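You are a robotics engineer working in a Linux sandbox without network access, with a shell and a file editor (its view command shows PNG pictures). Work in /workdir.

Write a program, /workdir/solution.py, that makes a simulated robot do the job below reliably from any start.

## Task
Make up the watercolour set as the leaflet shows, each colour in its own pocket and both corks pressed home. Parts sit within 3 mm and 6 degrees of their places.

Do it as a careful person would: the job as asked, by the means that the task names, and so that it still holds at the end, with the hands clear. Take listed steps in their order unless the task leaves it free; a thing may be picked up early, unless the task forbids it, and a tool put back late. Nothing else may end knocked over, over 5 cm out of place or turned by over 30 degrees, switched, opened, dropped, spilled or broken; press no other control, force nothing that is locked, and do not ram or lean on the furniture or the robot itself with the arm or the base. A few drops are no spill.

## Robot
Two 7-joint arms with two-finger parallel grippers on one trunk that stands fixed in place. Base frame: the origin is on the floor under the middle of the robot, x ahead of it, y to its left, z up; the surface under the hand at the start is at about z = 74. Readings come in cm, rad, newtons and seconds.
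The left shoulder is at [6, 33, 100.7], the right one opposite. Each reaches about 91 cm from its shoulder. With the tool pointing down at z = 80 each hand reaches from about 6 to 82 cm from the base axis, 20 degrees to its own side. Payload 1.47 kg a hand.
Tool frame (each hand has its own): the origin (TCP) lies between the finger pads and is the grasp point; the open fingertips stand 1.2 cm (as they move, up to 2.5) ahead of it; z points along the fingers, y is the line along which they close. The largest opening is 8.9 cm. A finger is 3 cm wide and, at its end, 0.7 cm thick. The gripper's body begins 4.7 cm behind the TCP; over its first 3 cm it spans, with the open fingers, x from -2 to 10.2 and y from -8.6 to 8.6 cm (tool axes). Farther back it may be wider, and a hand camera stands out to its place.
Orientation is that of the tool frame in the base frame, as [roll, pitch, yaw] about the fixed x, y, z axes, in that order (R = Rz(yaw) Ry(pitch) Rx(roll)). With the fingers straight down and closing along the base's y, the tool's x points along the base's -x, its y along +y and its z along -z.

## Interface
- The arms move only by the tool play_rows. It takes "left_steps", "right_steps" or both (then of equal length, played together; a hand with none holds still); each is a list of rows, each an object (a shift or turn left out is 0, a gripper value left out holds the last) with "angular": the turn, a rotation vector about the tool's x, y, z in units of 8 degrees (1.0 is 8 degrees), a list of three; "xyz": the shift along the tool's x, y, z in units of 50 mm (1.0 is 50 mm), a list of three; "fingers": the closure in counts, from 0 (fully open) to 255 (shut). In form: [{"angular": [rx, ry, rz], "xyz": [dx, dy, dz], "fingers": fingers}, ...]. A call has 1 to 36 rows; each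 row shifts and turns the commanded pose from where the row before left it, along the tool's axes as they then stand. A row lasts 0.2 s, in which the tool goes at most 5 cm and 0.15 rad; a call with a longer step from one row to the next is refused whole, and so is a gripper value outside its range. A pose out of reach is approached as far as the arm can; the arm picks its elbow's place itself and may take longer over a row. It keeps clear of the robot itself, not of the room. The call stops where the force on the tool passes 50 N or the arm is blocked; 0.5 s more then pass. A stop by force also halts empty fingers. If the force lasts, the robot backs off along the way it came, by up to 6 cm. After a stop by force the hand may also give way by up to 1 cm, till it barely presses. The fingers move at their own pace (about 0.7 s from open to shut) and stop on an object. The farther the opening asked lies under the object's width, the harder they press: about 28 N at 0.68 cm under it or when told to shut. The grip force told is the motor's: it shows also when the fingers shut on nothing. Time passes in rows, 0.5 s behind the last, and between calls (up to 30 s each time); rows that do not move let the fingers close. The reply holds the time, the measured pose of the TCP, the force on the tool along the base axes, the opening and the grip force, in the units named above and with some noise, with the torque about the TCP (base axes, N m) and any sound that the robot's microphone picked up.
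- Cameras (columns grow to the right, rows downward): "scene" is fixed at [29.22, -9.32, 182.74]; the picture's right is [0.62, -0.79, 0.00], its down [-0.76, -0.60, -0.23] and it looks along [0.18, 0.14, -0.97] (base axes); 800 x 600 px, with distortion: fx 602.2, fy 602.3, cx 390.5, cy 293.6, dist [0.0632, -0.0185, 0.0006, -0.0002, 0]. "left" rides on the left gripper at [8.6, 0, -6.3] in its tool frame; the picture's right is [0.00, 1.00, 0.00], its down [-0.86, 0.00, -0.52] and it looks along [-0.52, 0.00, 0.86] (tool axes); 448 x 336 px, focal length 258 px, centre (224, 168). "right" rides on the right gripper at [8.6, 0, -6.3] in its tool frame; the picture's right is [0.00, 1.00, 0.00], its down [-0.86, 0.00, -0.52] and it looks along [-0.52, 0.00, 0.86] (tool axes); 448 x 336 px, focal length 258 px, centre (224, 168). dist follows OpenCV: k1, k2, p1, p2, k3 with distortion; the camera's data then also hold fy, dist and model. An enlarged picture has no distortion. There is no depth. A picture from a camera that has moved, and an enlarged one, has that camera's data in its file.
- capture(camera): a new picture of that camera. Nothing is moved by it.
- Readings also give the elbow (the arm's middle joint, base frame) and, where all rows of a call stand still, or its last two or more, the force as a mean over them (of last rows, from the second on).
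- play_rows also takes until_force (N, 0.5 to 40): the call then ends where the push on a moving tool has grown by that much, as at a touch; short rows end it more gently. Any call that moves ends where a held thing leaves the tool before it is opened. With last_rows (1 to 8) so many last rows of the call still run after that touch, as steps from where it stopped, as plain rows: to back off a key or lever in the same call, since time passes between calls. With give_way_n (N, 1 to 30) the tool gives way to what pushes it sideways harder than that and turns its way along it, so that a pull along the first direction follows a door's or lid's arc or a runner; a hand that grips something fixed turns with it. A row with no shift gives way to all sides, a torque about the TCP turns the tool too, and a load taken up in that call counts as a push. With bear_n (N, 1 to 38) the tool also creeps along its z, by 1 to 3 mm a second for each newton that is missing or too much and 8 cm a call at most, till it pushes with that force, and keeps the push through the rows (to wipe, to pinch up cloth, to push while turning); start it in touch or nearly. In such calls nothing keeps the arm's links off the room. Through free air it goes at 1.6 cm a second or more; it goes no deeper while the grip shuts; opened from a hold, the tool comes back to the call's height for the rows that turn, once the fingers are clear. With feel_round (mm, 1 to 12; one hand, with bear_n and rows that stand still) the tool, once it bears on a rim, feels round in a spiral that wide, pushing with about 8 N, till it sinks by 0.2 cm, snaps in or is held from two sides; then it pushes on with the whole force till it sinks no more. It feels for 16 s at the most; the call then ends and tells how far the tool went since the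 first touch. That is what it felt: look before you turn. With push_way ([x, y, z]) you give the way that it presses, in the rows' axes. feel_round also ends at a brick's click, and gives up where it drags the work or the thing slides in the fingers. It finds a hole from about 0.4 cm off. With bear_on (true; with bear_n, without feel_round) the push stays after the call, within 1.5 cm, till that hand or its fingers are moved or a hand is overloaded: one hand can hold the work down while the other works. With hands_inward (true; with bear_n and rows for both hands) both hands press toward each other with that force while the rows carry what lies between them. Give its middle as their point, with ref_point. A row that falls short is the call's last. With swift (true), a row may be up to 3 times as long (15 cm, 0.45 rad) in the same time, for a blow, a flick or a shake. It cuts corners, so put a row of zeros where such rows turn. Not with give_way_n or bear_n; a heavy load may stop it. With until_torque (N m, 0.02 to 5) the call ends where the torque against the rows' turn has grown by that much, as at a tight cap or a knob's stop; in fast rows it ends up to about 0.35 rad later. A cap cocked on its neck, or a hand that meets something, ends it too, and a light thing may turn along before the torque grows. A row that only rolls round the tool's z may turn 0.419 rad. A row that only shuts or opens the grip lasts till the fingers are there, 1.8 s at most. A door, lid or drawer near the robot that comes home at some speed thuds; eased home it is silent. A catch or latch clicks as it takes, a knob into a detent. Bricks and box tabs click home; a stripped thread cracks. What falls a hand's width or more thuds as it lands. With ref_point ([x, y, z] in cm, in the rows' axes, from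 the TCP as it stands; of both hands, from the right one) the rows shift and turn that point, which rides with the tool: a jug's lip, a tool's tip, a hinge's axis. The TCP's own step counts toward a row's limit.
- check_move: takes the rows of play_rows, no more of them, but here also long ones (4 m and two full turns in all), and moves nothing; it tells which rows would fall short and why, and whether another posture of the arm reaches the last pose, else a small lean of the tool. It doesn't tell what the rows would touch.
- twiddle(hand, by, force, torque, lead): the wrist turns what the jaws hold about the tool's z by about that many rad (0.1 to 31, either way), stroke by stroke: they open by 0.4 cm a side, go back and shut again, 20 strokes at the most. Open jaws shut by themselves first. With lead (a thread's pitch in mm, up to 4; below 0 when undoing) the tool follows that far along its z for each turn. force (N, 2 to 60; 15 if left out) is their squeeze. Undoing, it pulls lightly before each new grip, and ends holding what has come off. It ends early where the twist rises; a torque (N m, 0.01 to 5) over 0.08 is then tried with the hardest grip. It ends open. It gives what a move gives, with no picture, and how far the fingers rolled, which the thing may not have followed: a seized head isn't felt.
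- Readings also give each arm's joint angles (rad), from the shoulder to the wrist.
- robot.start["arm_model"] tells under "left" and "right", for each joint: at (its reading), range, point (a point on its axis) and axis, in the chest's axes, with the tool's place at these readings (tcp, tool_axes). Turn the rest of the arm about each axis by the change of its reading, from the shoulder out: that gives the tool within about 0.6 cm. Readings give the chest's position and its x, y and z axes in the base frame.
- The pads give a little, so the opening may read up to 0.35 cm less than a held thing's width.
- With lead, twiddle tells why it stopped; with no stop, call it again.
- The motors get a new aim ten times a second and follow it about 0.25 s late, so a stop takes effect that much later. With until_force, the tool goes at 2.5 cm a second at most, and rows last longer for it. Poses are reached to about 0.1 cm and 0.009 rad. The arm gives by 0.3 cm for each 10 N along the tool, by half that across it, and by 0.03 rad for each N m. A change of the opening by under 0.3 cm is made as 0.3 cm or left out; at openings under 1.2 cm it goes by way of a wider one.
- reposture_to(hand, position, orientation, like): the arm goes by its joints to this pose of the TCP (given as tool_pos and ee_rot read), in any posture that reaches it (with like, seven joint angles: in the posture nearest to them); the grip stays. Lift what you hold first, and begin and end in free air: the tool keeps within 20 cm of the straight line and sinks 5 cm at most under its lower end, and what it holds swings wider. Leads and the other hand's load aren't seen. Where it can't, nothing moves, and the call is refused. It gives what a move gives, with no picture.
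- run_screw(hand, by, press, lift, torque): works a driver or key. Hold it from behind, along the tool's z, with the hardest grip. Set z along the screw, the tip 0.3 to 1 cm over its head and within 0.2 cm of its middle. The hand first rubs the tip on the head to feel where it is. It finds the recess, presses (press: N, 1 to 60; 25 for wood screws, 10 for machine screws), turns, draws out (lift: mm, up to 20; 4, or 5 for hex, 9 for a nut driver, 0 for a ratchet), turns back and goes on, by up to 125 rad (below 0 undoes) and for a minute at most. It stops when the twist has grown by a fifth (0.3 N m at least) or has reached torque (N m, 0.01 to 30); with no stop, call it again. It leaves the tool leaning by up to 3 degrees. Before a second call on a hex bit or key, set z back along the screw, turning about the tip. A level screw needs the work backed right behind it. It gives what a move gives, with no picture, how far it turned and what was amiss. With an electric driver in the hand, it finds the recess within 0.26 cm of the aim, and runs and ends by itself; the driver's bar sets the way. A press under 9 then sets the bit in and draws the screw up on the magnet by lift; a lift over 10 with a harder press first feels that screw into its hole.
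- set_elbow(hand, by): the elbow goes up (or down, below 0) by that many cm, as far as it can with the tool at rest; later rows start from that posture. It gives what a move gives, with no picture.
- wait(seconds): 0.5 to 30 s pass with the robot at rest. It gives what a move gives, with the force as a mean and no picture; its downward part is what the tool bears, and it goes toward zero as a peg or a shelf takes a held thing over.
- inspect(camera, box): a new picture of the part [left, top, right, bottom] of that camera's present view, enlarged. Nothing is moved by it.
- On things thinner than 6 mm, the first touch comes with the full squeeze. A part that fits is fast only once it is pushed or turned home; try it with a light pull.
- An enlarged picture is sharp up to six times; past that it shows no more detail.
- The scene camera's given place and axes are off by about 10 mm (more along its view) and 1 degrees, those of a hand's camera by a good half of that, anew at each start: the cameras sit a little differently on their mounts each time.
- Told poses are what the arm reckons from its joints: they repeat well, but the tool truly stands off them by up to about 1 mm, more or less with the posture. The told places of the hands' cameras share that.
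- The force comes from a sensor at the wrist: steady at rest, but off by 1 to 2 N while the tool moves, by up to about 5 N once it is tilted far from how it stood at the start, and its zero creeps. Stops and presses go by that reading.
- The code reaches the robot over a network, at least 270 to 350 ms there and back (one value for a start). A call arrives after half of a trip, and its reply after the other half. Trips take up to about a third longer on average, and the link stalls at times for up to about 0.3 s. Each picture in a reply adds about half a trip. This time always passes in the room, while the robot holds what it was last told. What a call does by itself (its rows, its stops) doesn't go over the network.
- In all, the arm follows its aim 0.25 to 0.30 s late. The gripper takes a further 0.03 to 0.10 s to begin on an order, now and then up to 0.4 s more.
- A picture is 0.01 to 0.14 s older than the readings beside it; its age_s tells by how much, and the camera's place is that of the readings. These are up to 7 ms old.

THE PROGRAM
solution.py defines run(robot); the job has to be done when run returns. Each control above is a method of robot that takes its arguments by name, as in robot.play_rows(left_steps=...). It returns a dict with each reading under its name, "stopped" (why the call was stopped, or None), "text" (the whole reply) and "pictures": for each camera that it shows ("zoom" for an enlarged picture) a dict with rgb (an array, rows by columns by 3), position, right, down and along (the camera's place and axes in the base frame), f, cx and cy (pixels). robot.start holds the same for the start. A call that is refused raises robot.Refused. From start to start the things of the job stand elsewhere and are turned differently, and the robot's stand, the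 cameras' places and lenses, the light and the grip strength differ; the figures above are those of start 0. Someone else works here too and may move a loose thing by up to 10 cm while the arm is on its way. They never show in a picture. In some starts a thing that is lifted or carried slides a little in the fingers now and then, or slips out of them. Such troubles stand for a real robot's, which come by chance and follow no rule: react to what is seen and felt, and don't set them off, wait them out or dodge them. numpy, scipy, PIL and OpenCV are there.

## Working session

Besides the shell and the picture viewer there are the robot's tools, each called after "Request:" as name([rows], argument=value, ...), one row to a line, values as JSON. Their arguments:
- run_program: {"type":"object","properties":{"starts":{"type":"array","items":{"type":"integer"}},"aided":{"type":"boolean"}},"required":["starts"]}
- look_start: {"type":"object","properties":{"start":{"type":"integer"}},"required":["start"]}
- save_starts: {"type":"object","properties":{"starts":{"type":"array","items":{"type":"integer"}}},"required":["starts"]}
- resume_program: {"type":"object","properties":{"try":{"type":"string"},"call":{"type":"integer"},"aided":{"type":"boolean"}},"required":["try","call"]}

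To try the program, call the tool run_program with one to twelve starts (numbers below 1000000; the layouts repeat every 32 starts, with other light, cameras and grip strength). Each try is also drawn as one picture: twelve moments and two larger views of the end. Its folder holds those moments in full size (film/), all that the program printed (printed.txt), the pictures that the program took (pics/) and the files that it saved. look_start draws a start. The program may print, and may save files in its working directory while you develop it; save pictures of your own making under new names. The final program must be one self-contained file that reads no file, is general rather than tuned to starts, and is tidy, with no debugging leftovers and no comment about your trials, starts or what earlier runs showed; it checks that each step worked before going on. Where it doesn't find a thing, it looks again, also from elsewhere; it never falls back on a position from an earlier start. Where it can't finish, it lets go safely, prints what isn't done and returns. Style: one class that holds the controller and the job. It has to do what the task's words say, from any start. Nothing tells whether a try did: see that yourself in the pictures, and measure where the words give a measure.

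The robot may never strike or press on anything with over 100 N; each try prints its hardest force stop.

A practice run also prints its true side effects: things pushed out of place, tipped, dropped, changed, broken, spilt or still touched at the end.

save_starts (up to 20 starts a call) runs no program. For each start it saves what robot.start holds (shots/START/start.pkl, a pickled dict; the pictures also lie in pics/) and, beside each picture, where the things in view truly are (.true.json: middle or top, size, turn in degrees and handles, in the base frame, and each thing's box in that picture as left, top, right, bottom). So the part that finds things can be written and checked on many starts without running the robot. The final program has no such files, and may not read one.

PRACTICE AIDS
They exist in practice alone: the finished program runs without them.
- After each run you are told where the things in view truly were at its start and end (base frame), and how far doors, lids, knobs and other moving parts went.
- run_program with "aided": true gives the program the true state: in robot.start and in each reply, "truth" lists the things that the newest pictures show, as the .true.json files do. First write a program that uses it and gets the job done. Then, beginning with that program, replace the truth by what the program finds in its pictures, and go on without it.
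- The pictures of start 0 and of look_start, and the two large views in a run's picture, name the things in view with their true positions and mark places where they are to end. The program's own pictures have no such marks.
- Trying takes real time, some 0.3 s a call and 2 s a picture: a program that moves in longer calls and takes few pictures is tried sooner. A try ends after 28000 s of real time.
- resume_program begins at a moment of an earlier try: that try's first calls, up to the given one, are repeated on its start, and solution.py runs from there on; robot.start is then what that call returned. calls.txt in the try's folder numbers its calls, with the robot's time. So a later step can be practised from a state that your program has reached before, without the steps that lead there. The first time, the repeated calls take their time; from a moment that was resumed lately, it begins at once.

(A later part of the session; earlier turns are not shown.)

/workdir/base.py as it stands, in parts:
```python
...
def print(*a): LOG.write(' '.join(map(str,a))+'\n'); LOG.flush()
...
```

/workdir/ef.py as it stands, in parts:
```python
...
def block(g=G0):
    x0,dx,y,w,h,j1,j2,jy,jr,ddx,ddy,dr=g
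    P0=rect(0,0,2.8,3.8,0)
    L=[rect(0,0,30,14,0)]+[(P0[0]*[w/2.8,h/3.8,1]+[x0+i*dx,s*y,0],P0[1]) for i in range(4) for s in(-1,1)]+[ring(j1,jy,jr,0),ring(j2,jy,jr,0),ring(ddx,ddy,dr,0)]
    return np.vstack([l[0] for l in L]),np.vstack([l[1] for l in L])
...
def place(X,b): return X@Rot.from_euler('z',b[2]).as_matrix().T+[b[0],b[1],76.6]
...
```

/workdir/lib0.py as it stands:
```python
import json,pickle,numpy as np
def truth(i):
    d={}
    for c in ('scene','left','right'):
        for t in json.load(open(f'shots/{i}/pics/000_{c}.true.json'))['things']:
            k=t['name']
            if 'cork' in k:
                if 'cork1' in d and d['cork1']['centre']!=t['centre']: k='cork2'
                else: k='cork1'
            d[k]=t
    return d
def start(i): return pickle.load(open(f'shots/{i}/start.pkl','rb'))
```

View /workdir/pics/a.png

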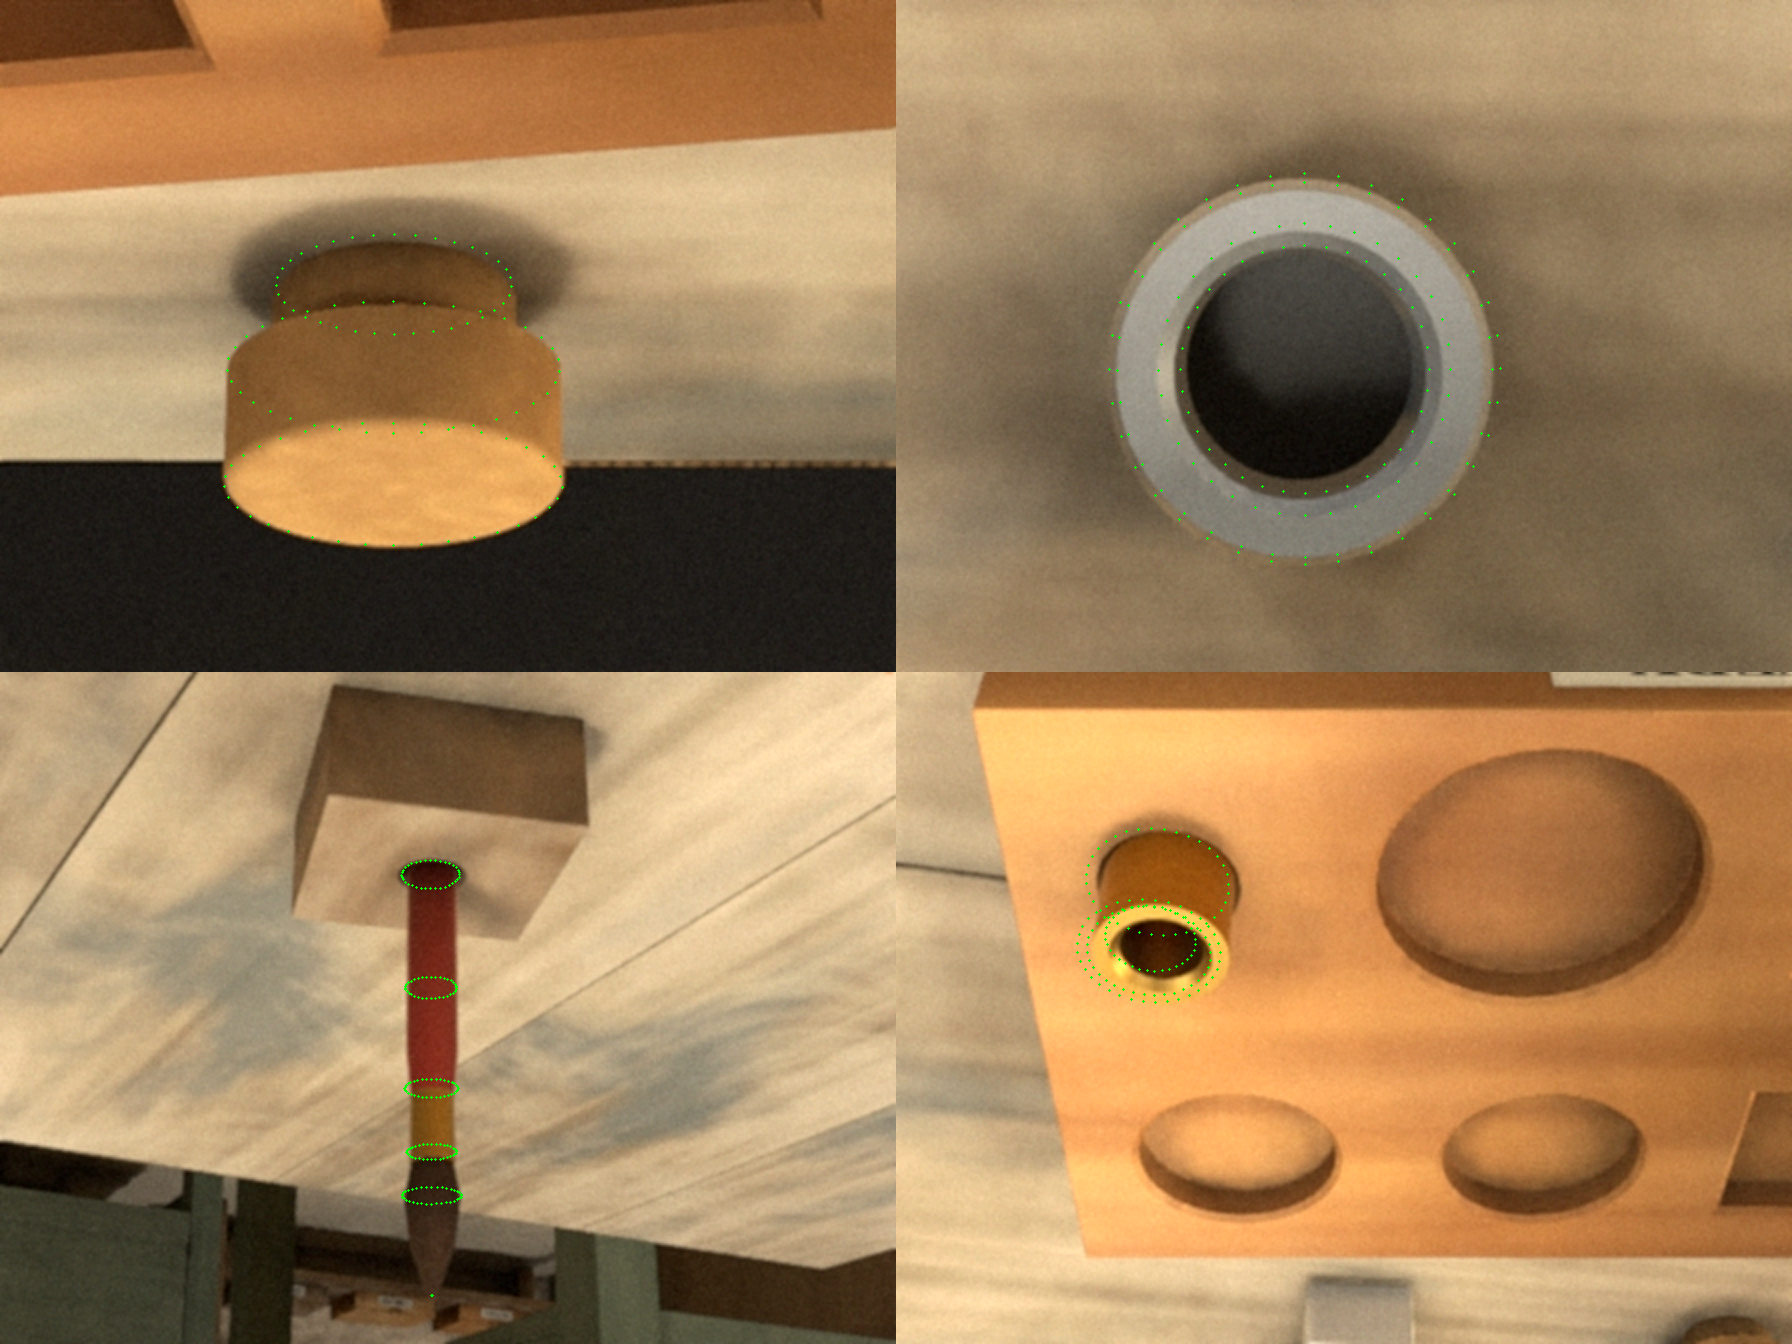

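```bash
mkdir -p /workdir/src; cd /workdir; cat > src/10_head.py <<'E'
"""Makes up the watercolour set as its leaflet shows.

Lengths are in cm, angles in rad. A pose is a 4 x 4 matrix in the base frame. A thing's own frame
has its origin in the middle of its foot. A stance (x, y, z, heading, tilt) is a pose of a tool:
the hand camera lies toward the heading, and the tilt swings the fingers that way.
"""
import itertools

import cv2
import numpy as np
from scipy.optimize import least_squares
from scipy.spatial.transform import Rotation

TABLE = 74.0
SIDE = {"left": 1, "right": -1}
UP = np.array([0.0, 0.0, 1.0])

# The hand camera in its tool's frame: right, down, along and place.
MOUNT = np.array([[0, -0.85628, -0.51651, 8.6], [1, 0, 0, 0], [0, -0.51651, 0.85628, -6.3], [0, 0, 0, 1]])

# Per kind: half length, half width, corner radius and height of the body.
BODY = {
    "pan": (1.3, 1.8, 0.0, 1.8),
    "jar": (1.9, 1.9, 1.9, 4.0),
    "cork": (1.62, 1.62, 1.62, 2.1),
    "dish": (2.6, 2.6, 2.6, 1.9),
    "brush": (0.6, 0.6, 0.6, 12.6),
    "holder": (3.0, 3.0, 0.0, 3.0),
    "socket": (1.0, 1.0, 1.0, 1.6),
    "block": (15.0, 7.0, 0.0, 2.6),
}

# The leaflet's steps in their order: each part's kind and where its foot belongs on the block.
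PARTS = {
    "yellow pan": ("pan", (-11.6, 3.4, 1.8)),
    "orange pan": ("pan", (-7.6, 3.4, 1.8)),
    "red pan": ("pan", (-3.6, 3.4, 1.8)),
    "pink pan": ("pan", (0.4, 3.4, 1.8)),
    "purple pan": ("pan", (-11.6, -3.4, 1.8)),
    "blue pan": ("pan", (-7.6, -3.4, 1.8)),
    "green pan": ("pan", (-3.6, -3.4, 1.8)),
    "black pan": ("pan", (0.4, -3.4, 1.8)),
    "teal jar": ("jar", (5.6, 3.6, 1.8)),
    "grey jar": ("jar", (11.6, 3.6, 1.8)),
    "first cork": ("cork", (5.6, 3.6, 4.9)),
    "second cork": ("cork", (11.6, 3.6, 4.9)),
    "dish": ("dish", (6.4, -3.6, 1.8)),
    "brush": ("brush", (12.4, -3.6, 1.0)),
}
E
cat > src/30_geom.py <<'E'

    # ------------------------------------------------------------------ geometry

    @staticmethod
    def pose(place=(0, 0, 0), turn=(0, 0, 0)):
        """The pose with this place and this rotation vector."""
        result = np.eye(4)
        result[:3, :3] = cv2.Rodrigues(np.array(turn, float))[0]
        result[:3, 3] = place
        return result

    @staticmethod
    def apply(pose, points):
        return np.asarray(points, float) @ pose[:3, :3].T + pose[:3, 3]

    @staticmethod
    def yaw(pose):
        return np.arctan2(pose[1, 0], pose[0, 0])

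    @staticmethod
    def wrap(angle, period=2 * np.pi):
        return (angle + period / 2) % period - period / 2

    def upright(self, x, y, z, yaw=0.0):
        return self.pose((x, y, z), (0, 0, yaw))

    def tool_pose(self, stance):
        x, y, z, heading, tilt = stance
        return self.upright(x, y, z, heading) @ self.pose(turn=(0, -tilt, 0)) @ np.diag([1.0, -1, -1, 1])

    @staticmethod
    def ring(radius, z, x=0.0, y=0.0, count=36):
        """Points on a level circle, each with its tangent."""
        a = np.arange(count) * 2 * np.pi / count
        return np.c_[x + radius * np.cos(a), y + radius * np.sin(a), z + 0 * a, -np.sin(a), np.cos(a), 0 * a]

    @staticmethod
    def rectangle(half_x, half_y, z, x=0.0, y=0.0, step=0.3):
        """Points on a level rectangle, each with its tangent."""
        rows = []
        for sign in (-1, 1):
            rows += [(x + sign * half_x, y + t, z, 0, sign, 0)
                     for t in np.linspace(0.25 - half_y, half_y - 0.25, int(2 * half_y / step))]
            rows += [(x + t, y + sign * half_y, z, -sign, 0, 0)
                     for t in np.linspace(0.25 - half_x, half_x - 0.25, int(2 * half_x / step))]
        return np.array(rows)

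    def top_edges(self, kind):
        """The edges on a thing's top face, in its own frame."""
        top = BODY[kind][3]
        if kind == "pan":
            return self.rectangle(1.1, 1.6, top)
        if kind == "jar":
            return np.vstack([self.ring(1.82, top), self.ring(1.25, top)])
        if kind == "cork":
            return self.ring(1.62, top)
        if kind == "dish":
            return np.vstack([self.ring(2.62, top), self.ring(2.25, top)])
        if kind == "holder":
            return self.rectangle(3.0, 3.0, top)
        edges = [self.rectangle(15.0, 7.0, top, step=0.5)]
        for part, (x, y, _) in PARTS.values():
            half_x, half_y = BODY[part][0] + 0.1, BODY[part][1] + 0.1
            if part == "pan":
                edges.append(self.rectangle(half_x, half_y, top, x, y, 0.4))
            elif part in ("jar", "dish"):
                edges.append(self.ring(half_x, top, x, y))
        return np.vstack(edges)

    def hull(self, kind):
        """Points round the foot and the top of a thing's body, in its own frame."""
        half_x, half_y, radius, top = BODY[kind]
        if radius:
            return np.vstack([self.ring(radius, z, count=12)[:, :3] for z in (0, top)])
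        return np.array(list(itertools.product((-half_x, 0, half_x), (-half_y, 0, half_y), (0, top))))
E
cat > src/50_vision.py <<'E'

    # ------------------------------------------------------------------ measuring in pictures

    def as_view(self, hand, picture):
        """A hand camera's picture, ready for measuring."""
        told = np.eye(4)
        told[:3, :3] = Rotation.from_matrix(np.c_[picture["right"], picture["down"], picture["along"]]).as_matrix()
        told[:3, 3] = picture["position"]
        lens = np.array([[picture["f"], 0, picture["cx"] - 0.5], [0, picture["f"], picture["cy"] - 0.5], [0, 0, 1]])
        view = {"hand": hand, "told": told, "lens": lens, "tool": told @ np.linalg.inv(MOUNT),
                "image": cv2.GaussianBlur(picture["rgb"].astype(np.float32), (0, 0), 0.7),
                "free": np.ones(picture["rgb"].shape[:2], np.uint8)}
        half, tip = self.opening(hand) / 2, self.fingertip(self.opening(hand))
        for sign in (-1, 1):
            corners = [(x, sign * (half + y), z) for x in (-1.7, 1.7)
                       for y, z in ((-0.1, tip + 0.1), (0.9, tip + 0.1), (1.6, tip - 1.5), (2.6, -3), (-0.1, -3))]
            self.hide(view, self.apply(view["tool"], corners))
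        return view

    def camera(self, view):
        return view["told"] @ self.mount_error[view["hand"]]

    def project(self, view, points):
        local = self.apply(np.linalg.inv(self.camera(view)), points)
        return (local / np.maximum(local[..., 2:], 0.5) @ view["lens"].T)[..., :2]

    def hide(self, view, points):
        """Rules out the part of the picture that a body with these corners covers."""
        pixels = np.clip(self.project(view, points), -4000, 4000).round().astype(np.int32)
        cv2.fillConvexPoly(view["free"], cv2.convexHull(pixels), 0)

    @staticmethod
    def sample(image, pixels):
        grid = pixels.reshape(-1, pixels.shape[-2], 2).astype(np.float32)
        values = cv2.remap(image, grid, None, cv2.INTER_LINEAR)
        return values.reshape(pixels.shape[:-1] + image.shape[2:])

    def shown(self, view, points):
        """Which of these points the picture shows."""
        return self.sample(view["free"], self.project(view, points)) > 0

    def from_above(self, view, centre, half, z, scale):
        """The level z round centre as seen from straight above (x along rows), and where it is valid."""
        n = int(half / scale)
        plane = np.array([[scale, 0, centre[0] - n * scale], [0, scale, centre[1] - n * scale], [0, 0, z], [0, 0, 1]])
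        warp = view["lens"] @ np.linalg.inv(self.camera(view))[:3] @ plane
        size, flags = (2 * n + 1, 2 * n + 1), cv2.INTER_LINEAR | cv2.WARP_INVERSE_MAP
        cols, rows = np.meshgrid(np.arange(size[0]), np.arange(size[1]))
        depth = warp[2, 0] * cols + warp[2, 1] * rows + warp[2, 2]
        valid = cv2.warpPerspective(view["free"], warp, size, flags=flags) * (depth > 1)
        image = cv2.warpPerspective(view["image"], warp, size, flags=flags)
        return image, cv2.erode(valid, np.ones((5, 5), np.uint8)), plane

    def match(self, view, kind, centre, reach, foot, least):
        """Upright poses within reach of centre at which the picture's edges run like this kind's."""
        edges, scale = self.top_edges(kind), 0.3 if kind == "block" else 0.15
        size = int(np.linalg.norm(edges[:, :2], axis=1).max() / scale) + 2
        image, valid, plane = self.from_above(view, centre, reach + (size + 3) * scale, foot + BODY[kind][3], scale)
        image = cv2.GaussianBlur(np.log(image + 25), (0, 0), 0.7)
        gx, gy = cv2.Sobel(image, -1, 1, 0) / 8, cv2.Sobel(image, -1, 0, 1) / 8
        power = (gx * gx + gy * gy).sum(2) + 0.035 ** 2
        fields = [(gx * gx - gy * gy).sum(2) * valid / power, (2 * gx * gy).sum(2) * valid / power]
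        period, count = {"pan": (np.pi, 18), "holder": (np.pi / 2, 12), "block": (2 * np.pi, 120)}.get(kind, (0, 1))
        best = np.zeros(valid.shape, np.float32)
        turns = np.zeros_like(best)
        for yaw in np.arange(count) * period / count:
            cells = (self.apply(self.upright(0, 0, 0, yaw), edges[:, :3])[:, :2] / scale).round().astype(int) + size
            doubled = 2 * (np.arctan2(edges[:, 4], edges[:, 3]) + yaw)
            score = 0
            for field, weights in zip(fields, (np.cos(doubled), np.sin(doubled))):
                kernel = np.zeros((2 * size + 1, 2 * size + 1), np.float32)
                np.add.at(kernel, (cells[:, 1], cells[:, 0]), -weights / len(edges))
                score = score + cv2.filter2D(field, -1, kernel, borderType=cv2.BORDER_CONSTANT)
            turns[score > best] = yaw
            best = np.maximum(best, score)
        peaks = (best > least) & (best == cv2.dilate(best, np.ones((size, size), np.uint8)))
        found = []
        for row, col in zip(*np.nonzero(peaks)):
            x, y = (plane @ (col, row, 1))[:2]
            if np.hypot(x - centre[0], y - centre[1]) <= reach:
                found.append((float(best[row, col]), self.upright(x, y, foot, turns[row, col])))
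        return sorted(found, key=lambda item: -item[0])

    def trace(self, view, pose, edges, span):
        """Looks across each edge point, span pixels either way, for the picture's edge.

        Gives the points that have one, where it lies, its normals, and how many points were in view.
        """
        pixels = self.project(view, self.apply(pose, edges[:, :3]))
        along = self.project(view, self.apply(pose, edges[:, :3] + 0.01 * edges[:, 3:])) - pixels
        along /= np.linalg.norm(along, axis=1, keepdims=True) + 1e-9
        normal = along[:, ::-1] * (1, -1)
        steps = np.arange(-span - 1, span + 1.01, 0.5)
        line = pixels[:, None] + steps[:, None] * normal[:, None]
        profile = sum(self.sample(view["image"], line + k * along[:, None]) for k in (-1, 0, 1)) / 3
        slope = np.linalg.norm(profile[:, 2:] - profile[:, :-2], axis=2)
        before, here, after, steps = slope[:, :-2], slope[:, 1:-1], slope[:, 2:], steps[2:-2]
        merit = here * (here >= before) * (here >= after) * np.exp(-0.5 * (steps / span) ** 2)
        pick = (np.arange(len(edges)), merit.argmax(1))
        shift = steps[pick[1]] + 0.25 * (before - after)[pick] / np.minimum((before - 2 * here + after)[pick], -1e-6)
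        in_view = self.sample(view["free"], line).all(1)
        good = in_view & (merit[pick] > 1 + 0.012 * profile.mean((1, 2)))
        return edges[good, :3], (pixels + shift[:, None] * normal)[good], normal[good], in_view.sum()

    def refine(self, view, pose, edges, freedom, spans):
        """Fits a pose to the picture's edges, held to the given one by freedom (cm and rad, own axes).

        Gives the pose, the share of the edge points in view that it explains, and these points.
        """
        freedom, change, traced, share = np.array(freedom, float), np.zeros(6), None, 0.0

        def moved(x):
            return pose @ self.pose(x[:3] * freedom[:3], x[3:] * freedom[3:])

        def misfit(x):
            return ((self.project(view, self.apply(moved(x), traced[0])) - traced[1]) * traced[2]).sum(1)

        for span in spans:
            *traced, in_view = self.trace(view, moved(change), edges, span)
            if len(traced[0]) < 12:
                return pose, 0.0, None
            width = max(0.5, span / 4)
            for _ in range(4):
                error = misfit(change)
                slopes = np.stack([(misfit(change + step) - error) / 1e-3 for step in np.eye(6) * 1e-3], 1)
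                weighted = slopes.T / (1 + (error / width) ** 2)
                change -= np.linalg.solve(weighted @ slopes + np.eye(6), weighted @ error + change)
            near = abs(misfit(change)) < 1.0
            share = near.sum() / in_view
        return moved(change), share, [item[near] for item in traced]

    def colour(self, view, pose, points):
        """The median colour at these points of a thing, as a share of the table's colour."""
        values = self.sample(view["image"], self.project(view, self.apply(pose, points[:, :3])))
        return np.median(values, 0) / self.table_colour[view["hand"]]
E
cat > dev.py <<'E'
import numpy as np,cv2,pickle,glob,json,time,types
np.set_printoptions(suppress=True,precision=2,linewidth=220)
def load(files=None,stub=''):
    import os
    src=''.join(open(f).read() for f in (files or sorted(glob.glob('/workdir/src/*.py'))))
    m=types.ModuleType('sol');exec(compile(src,'sol','exec'),m.__dict__);return m
E
cat > /tmp/stub.py <<'E'

class WatercolourJob:
    def __init__(s):
        s.mount_error={h:np.eye(4) for h in SIDE}; s.table_colour={}
    def opening(s,h): return 8.88
    def fingertip(s,w): return 1.2
E
cat > t4.py <<'E'
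from dev import *
from lib0 import *
m=load(['src/10_head.py','/tmp/stub.py','src/30_geom.py','src/50_vision.py']);J=m.WatercolourJob()
kind=lambda k:'pan' if 'pan' in k else 'jar' if 'jar' in k else 'cork' if 'cork' in k else 'dish' if 'dish' in k else 'holder' if 'drilled' in k else None
rows=[]
sets=[(i,h,[start(i)['pictures'][h]],truth(i)) for i in range(32) for h in('left','right')]
for r in (1,17,30):
    L=pickle.load(open(f'runs/007_start{r}/log.pkl','rb'))
    sets+=[(100+r,h,[l['pic'] for l in L if l['hand']==h],L[0]['T']) for h in('left','right')]
Z={'pan':[J.ring(.6,1.8),J.rectangle(1.22,1.72,1.8)],'jar':[J.ring(1.58,4),J.ring(.7,4)],'cork':[J.ring(1.,2.1),J.ring(2.4,2.1)],'dish':[J.ring(2.45,1.9),J.ring(3.3,1.9)],'holder':[J.ring(2.2,3),J.ring(.3,3)]}
for i,h,pics,T in sets:
    V=[J.as_view(h,p) for p in pics];px=[]
    for v in V:
        im,ok,_=J.from_above(v,(55,0),22,74,.5);px.append(im[ok>0])
    J.table_colour[h]=np.median(np.vstack(px),0)
    for v in V:
      for kd in Z:
        for sc,p in J.match(v,kd,(60,m.SIDE[h]*15),48,74,.3)[:14]:
            nm='none'
            for k,t in T.items():
                if kind(k)==kd and np.linalg.norm(p[:2,3]-t['centre'][:2])<2.0: nm=k.split()[0][:4] if kd=='cork' else k.split()[0]
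            p2,sh,_=J.refine(v,p,J.top_edges(kd),(.5,.5,.01,.001,.001,.2),(3,2))
            rows.append((i,h,kd,nm,sc,sh,J.colour(v,p2,Z[kd][0]),J.colour(v,p2,Z[kd][1]),p2,J.table_colour[h]))
pickle.dump(rows,open('rows.pkl','wb'))
E
time python3 t4.py; cat > t5.py <<'E'
from dev import *
rows=pickle.load(open('rows.pkl','rb'))
def f(c): c=np.log(c+.1);return np.array([c.mean(),c[0]-c[1],c[1]-c[2]])
for kd,nm in sorted({(r[2],r[3]) for r in rows}):
    R=[r for r in rows if r[2]==kd and r[3]==nm]
    A=np.array([[r[4],r[5],*f(r[6]),*(f(r[7])-f(r[6]))] for r in R])
    print(kd,nm,len(R),' | '.join(' '.join(f'{x:.2f}' for x in c) for c in np.percentile(A,[3,50,97],axis=0).T))
E
python3 t5.py
```

```text
cork cork 114 0.47 0.71 0.83 | 0.62 1.00 1.00 | -0.33 0.03 0.18 | 0.04 0.10 0.16 | 0.08 0.24 0.30 | -0.18 0.03 0.42 | -0.19 -0.15 -0.10 | -0.34 -0.28 -0.15
cork none 1511 0.34 0.58 0.87 | 0.39 0.64 0.86 | -1.03 -0.16 0.33 | -0.81 0.09 0.67 | -0.85 0.03 0.68 | -0.43 0.16 0.88 | -0.71 0.00 0.74 | -0.65 0.02 0.81
dish mixing 48 0.43 0.85 0.95 | 0.45 0.80 1.00 | 0.10 0.38 0.57 | -0.21 -0.12 -0.06 | -0.31 -0.15 -0.08 | -0.60 -0.44 -0.12 | 0.02 0.08 0.13 | 0.04 0.11 0.20
dish none 1406 0.32 0.42 0.63 | 0.30 0.49 0.68 | -0.54 -0.10 0.20 | -0.14 0.11 0.22 | -0.18 0.07 0.28 | -0.12 0.05 0.41 | -0.18 -0.00 0.11 | -0.23 -0.00 0.13
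holder drilled 54 0.42 0.59 0.75 | 0.67 0.91 0.99 | -0.39 -0.10 0.09 | -0.06 0.00 0.08 | -0.16 -0.01 0.08 | -1.41 -1.16 -0.17 | 0.17 0.49 0.65 | 0.02 0.20 0.36
holder none 1574 0.32 0.46 0.61 | 0.41 0.64 0.86 | -0.90 -0.02 0.39 | -0.14 0.11 0.20 | -0.20 0.11 0.28 | -0.78 -0.01 0.24 | -0.17 -0.00 0.19 | -0.45 -0.01 0.38
jar grey 58 0.37 0.80 0.93 | 0.53 0.97 1.00 | -0.18 0.18 0.41 | -0.20 -0.15 -0.06 | -0.35 -0.21 -0.09 | -1.42 -1.01 -0.32 | -0.03 0.02 0.09 | -0.05 0.03 0.14
jar none 1392 0.33 0.51 0.63 | 0.36 0.53 0.75 | -0.52 -0.08 0.37 | -0.24 0.05 0.21 | -0.33 0.04 0.30 | -0.79 -0.07 0.46 | -0.57 -0.00 0.70 | -0.62 -0.01 0.73
jar teal 53 0.58 0.87 0.94 | 0.67 0.94 1.00 | -0.36 -0.05 0.26 | -0.75 -0.53 -0.35 | -0.32 -0.15 -0.08 | -1.61 -1.16 -0.62 | -0.58 -0.38 0.07 | -0.01 0.04 0.17
pan black 58 0.61 0.87 0.94 | 0.56 0.97 1.00 | -0.94 -0.56 -0.10 | -0.15 -0.11 -0.03 | -0.23 -0.15 -0.07 | 0.25 0.92 1.15 | -0.08 -0.03 0.03 | -0.05 -0.01 0.05
pan blue 57 0.73 0.87 0.92 | 0.55 0.91 1.00 | -0.55 -0.17 0.14 | -0.47 -0.36 -0.24 | -1.08 -0.88 -0.63 | 0.18 0.53 0.67 | 0.08 0.23 0.33 | 0.35 0.62 0.73
pan green 52 0.76 0.86 0.93 | 0.57 0.94 1.00 | -0.58 -0.31 -0.08 | -1.02 -0.87 -0.63 | 0.23 0.38 0.52 | 0.32 0.62 0.78 | 0.43 0.67 0.84 | -0.60 -0.49 -0.29
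pan none 1180 0.42 0.60 0.82 | 0.47 0.74 1.00 | -1.21 -0.16 0.19 | -0.58 0.14 0.29 | -0.25 0.18 0.42 | -0.29 0.03 1.02 | -0.22 -0.00 0.26 | -0.39 0.00 0.14
pan orange 63 0.46 0.84 0.92 | 0.64 0.96 1.00 | -0.37 -0.04 0.17 | -0.06 0.39 0.52 | -0.06 0.45 0.75 | 0.09 0.29 0.58 | -0.51 -0.37 0.04 | -0.83 -0.51 0.05
pan pink 59 0.63 0.82 0.88 | 0.50 0.79 1.00 | 0.04 0.31 0.47 | 0.14 0.31 0.42 | -0.52 -0.42 -0.25 | -0.11 -0.00 0.16 | -0.40 -0.31 -0.12 | 0.08 0.22 0.26
pan purple 62 0.57 0.86 0.92 | 0.58 0.93 1.00 | -0.46 -0.13 0.15 | 0.04 0.24 0.35 | -1.05 -0.88 -0.45 | -0.09 0.50 0.64 | -0.42 -0.35 -0.10 | 0.12 0.63 0.75
pan red 62 0.52 0.87 0.93 | 0.58 0.97 1.00 | -0.65 -0.31 -0.05 | 0.41 0.87 1.07 | -0.26 -0.15 -0.04 | 0.18 0.63 0.82 | -1.08 -0.87 -0.37 | -0.05 -0.00 0.06
pan yellow 59 0.68 0.83 0.91 | 0.53 0.88 1.00 | -0.16 0.10 0.30 | -0.13 -0.01 0.04 | 0.31 0.91 1.37 | 0.01 0.18 0.36 | -0.11 -0.07 0.05 | -1.24 -0.86 -0.35
real	3m30.312s
user	3m21.424s
sys	0m5.524s
```

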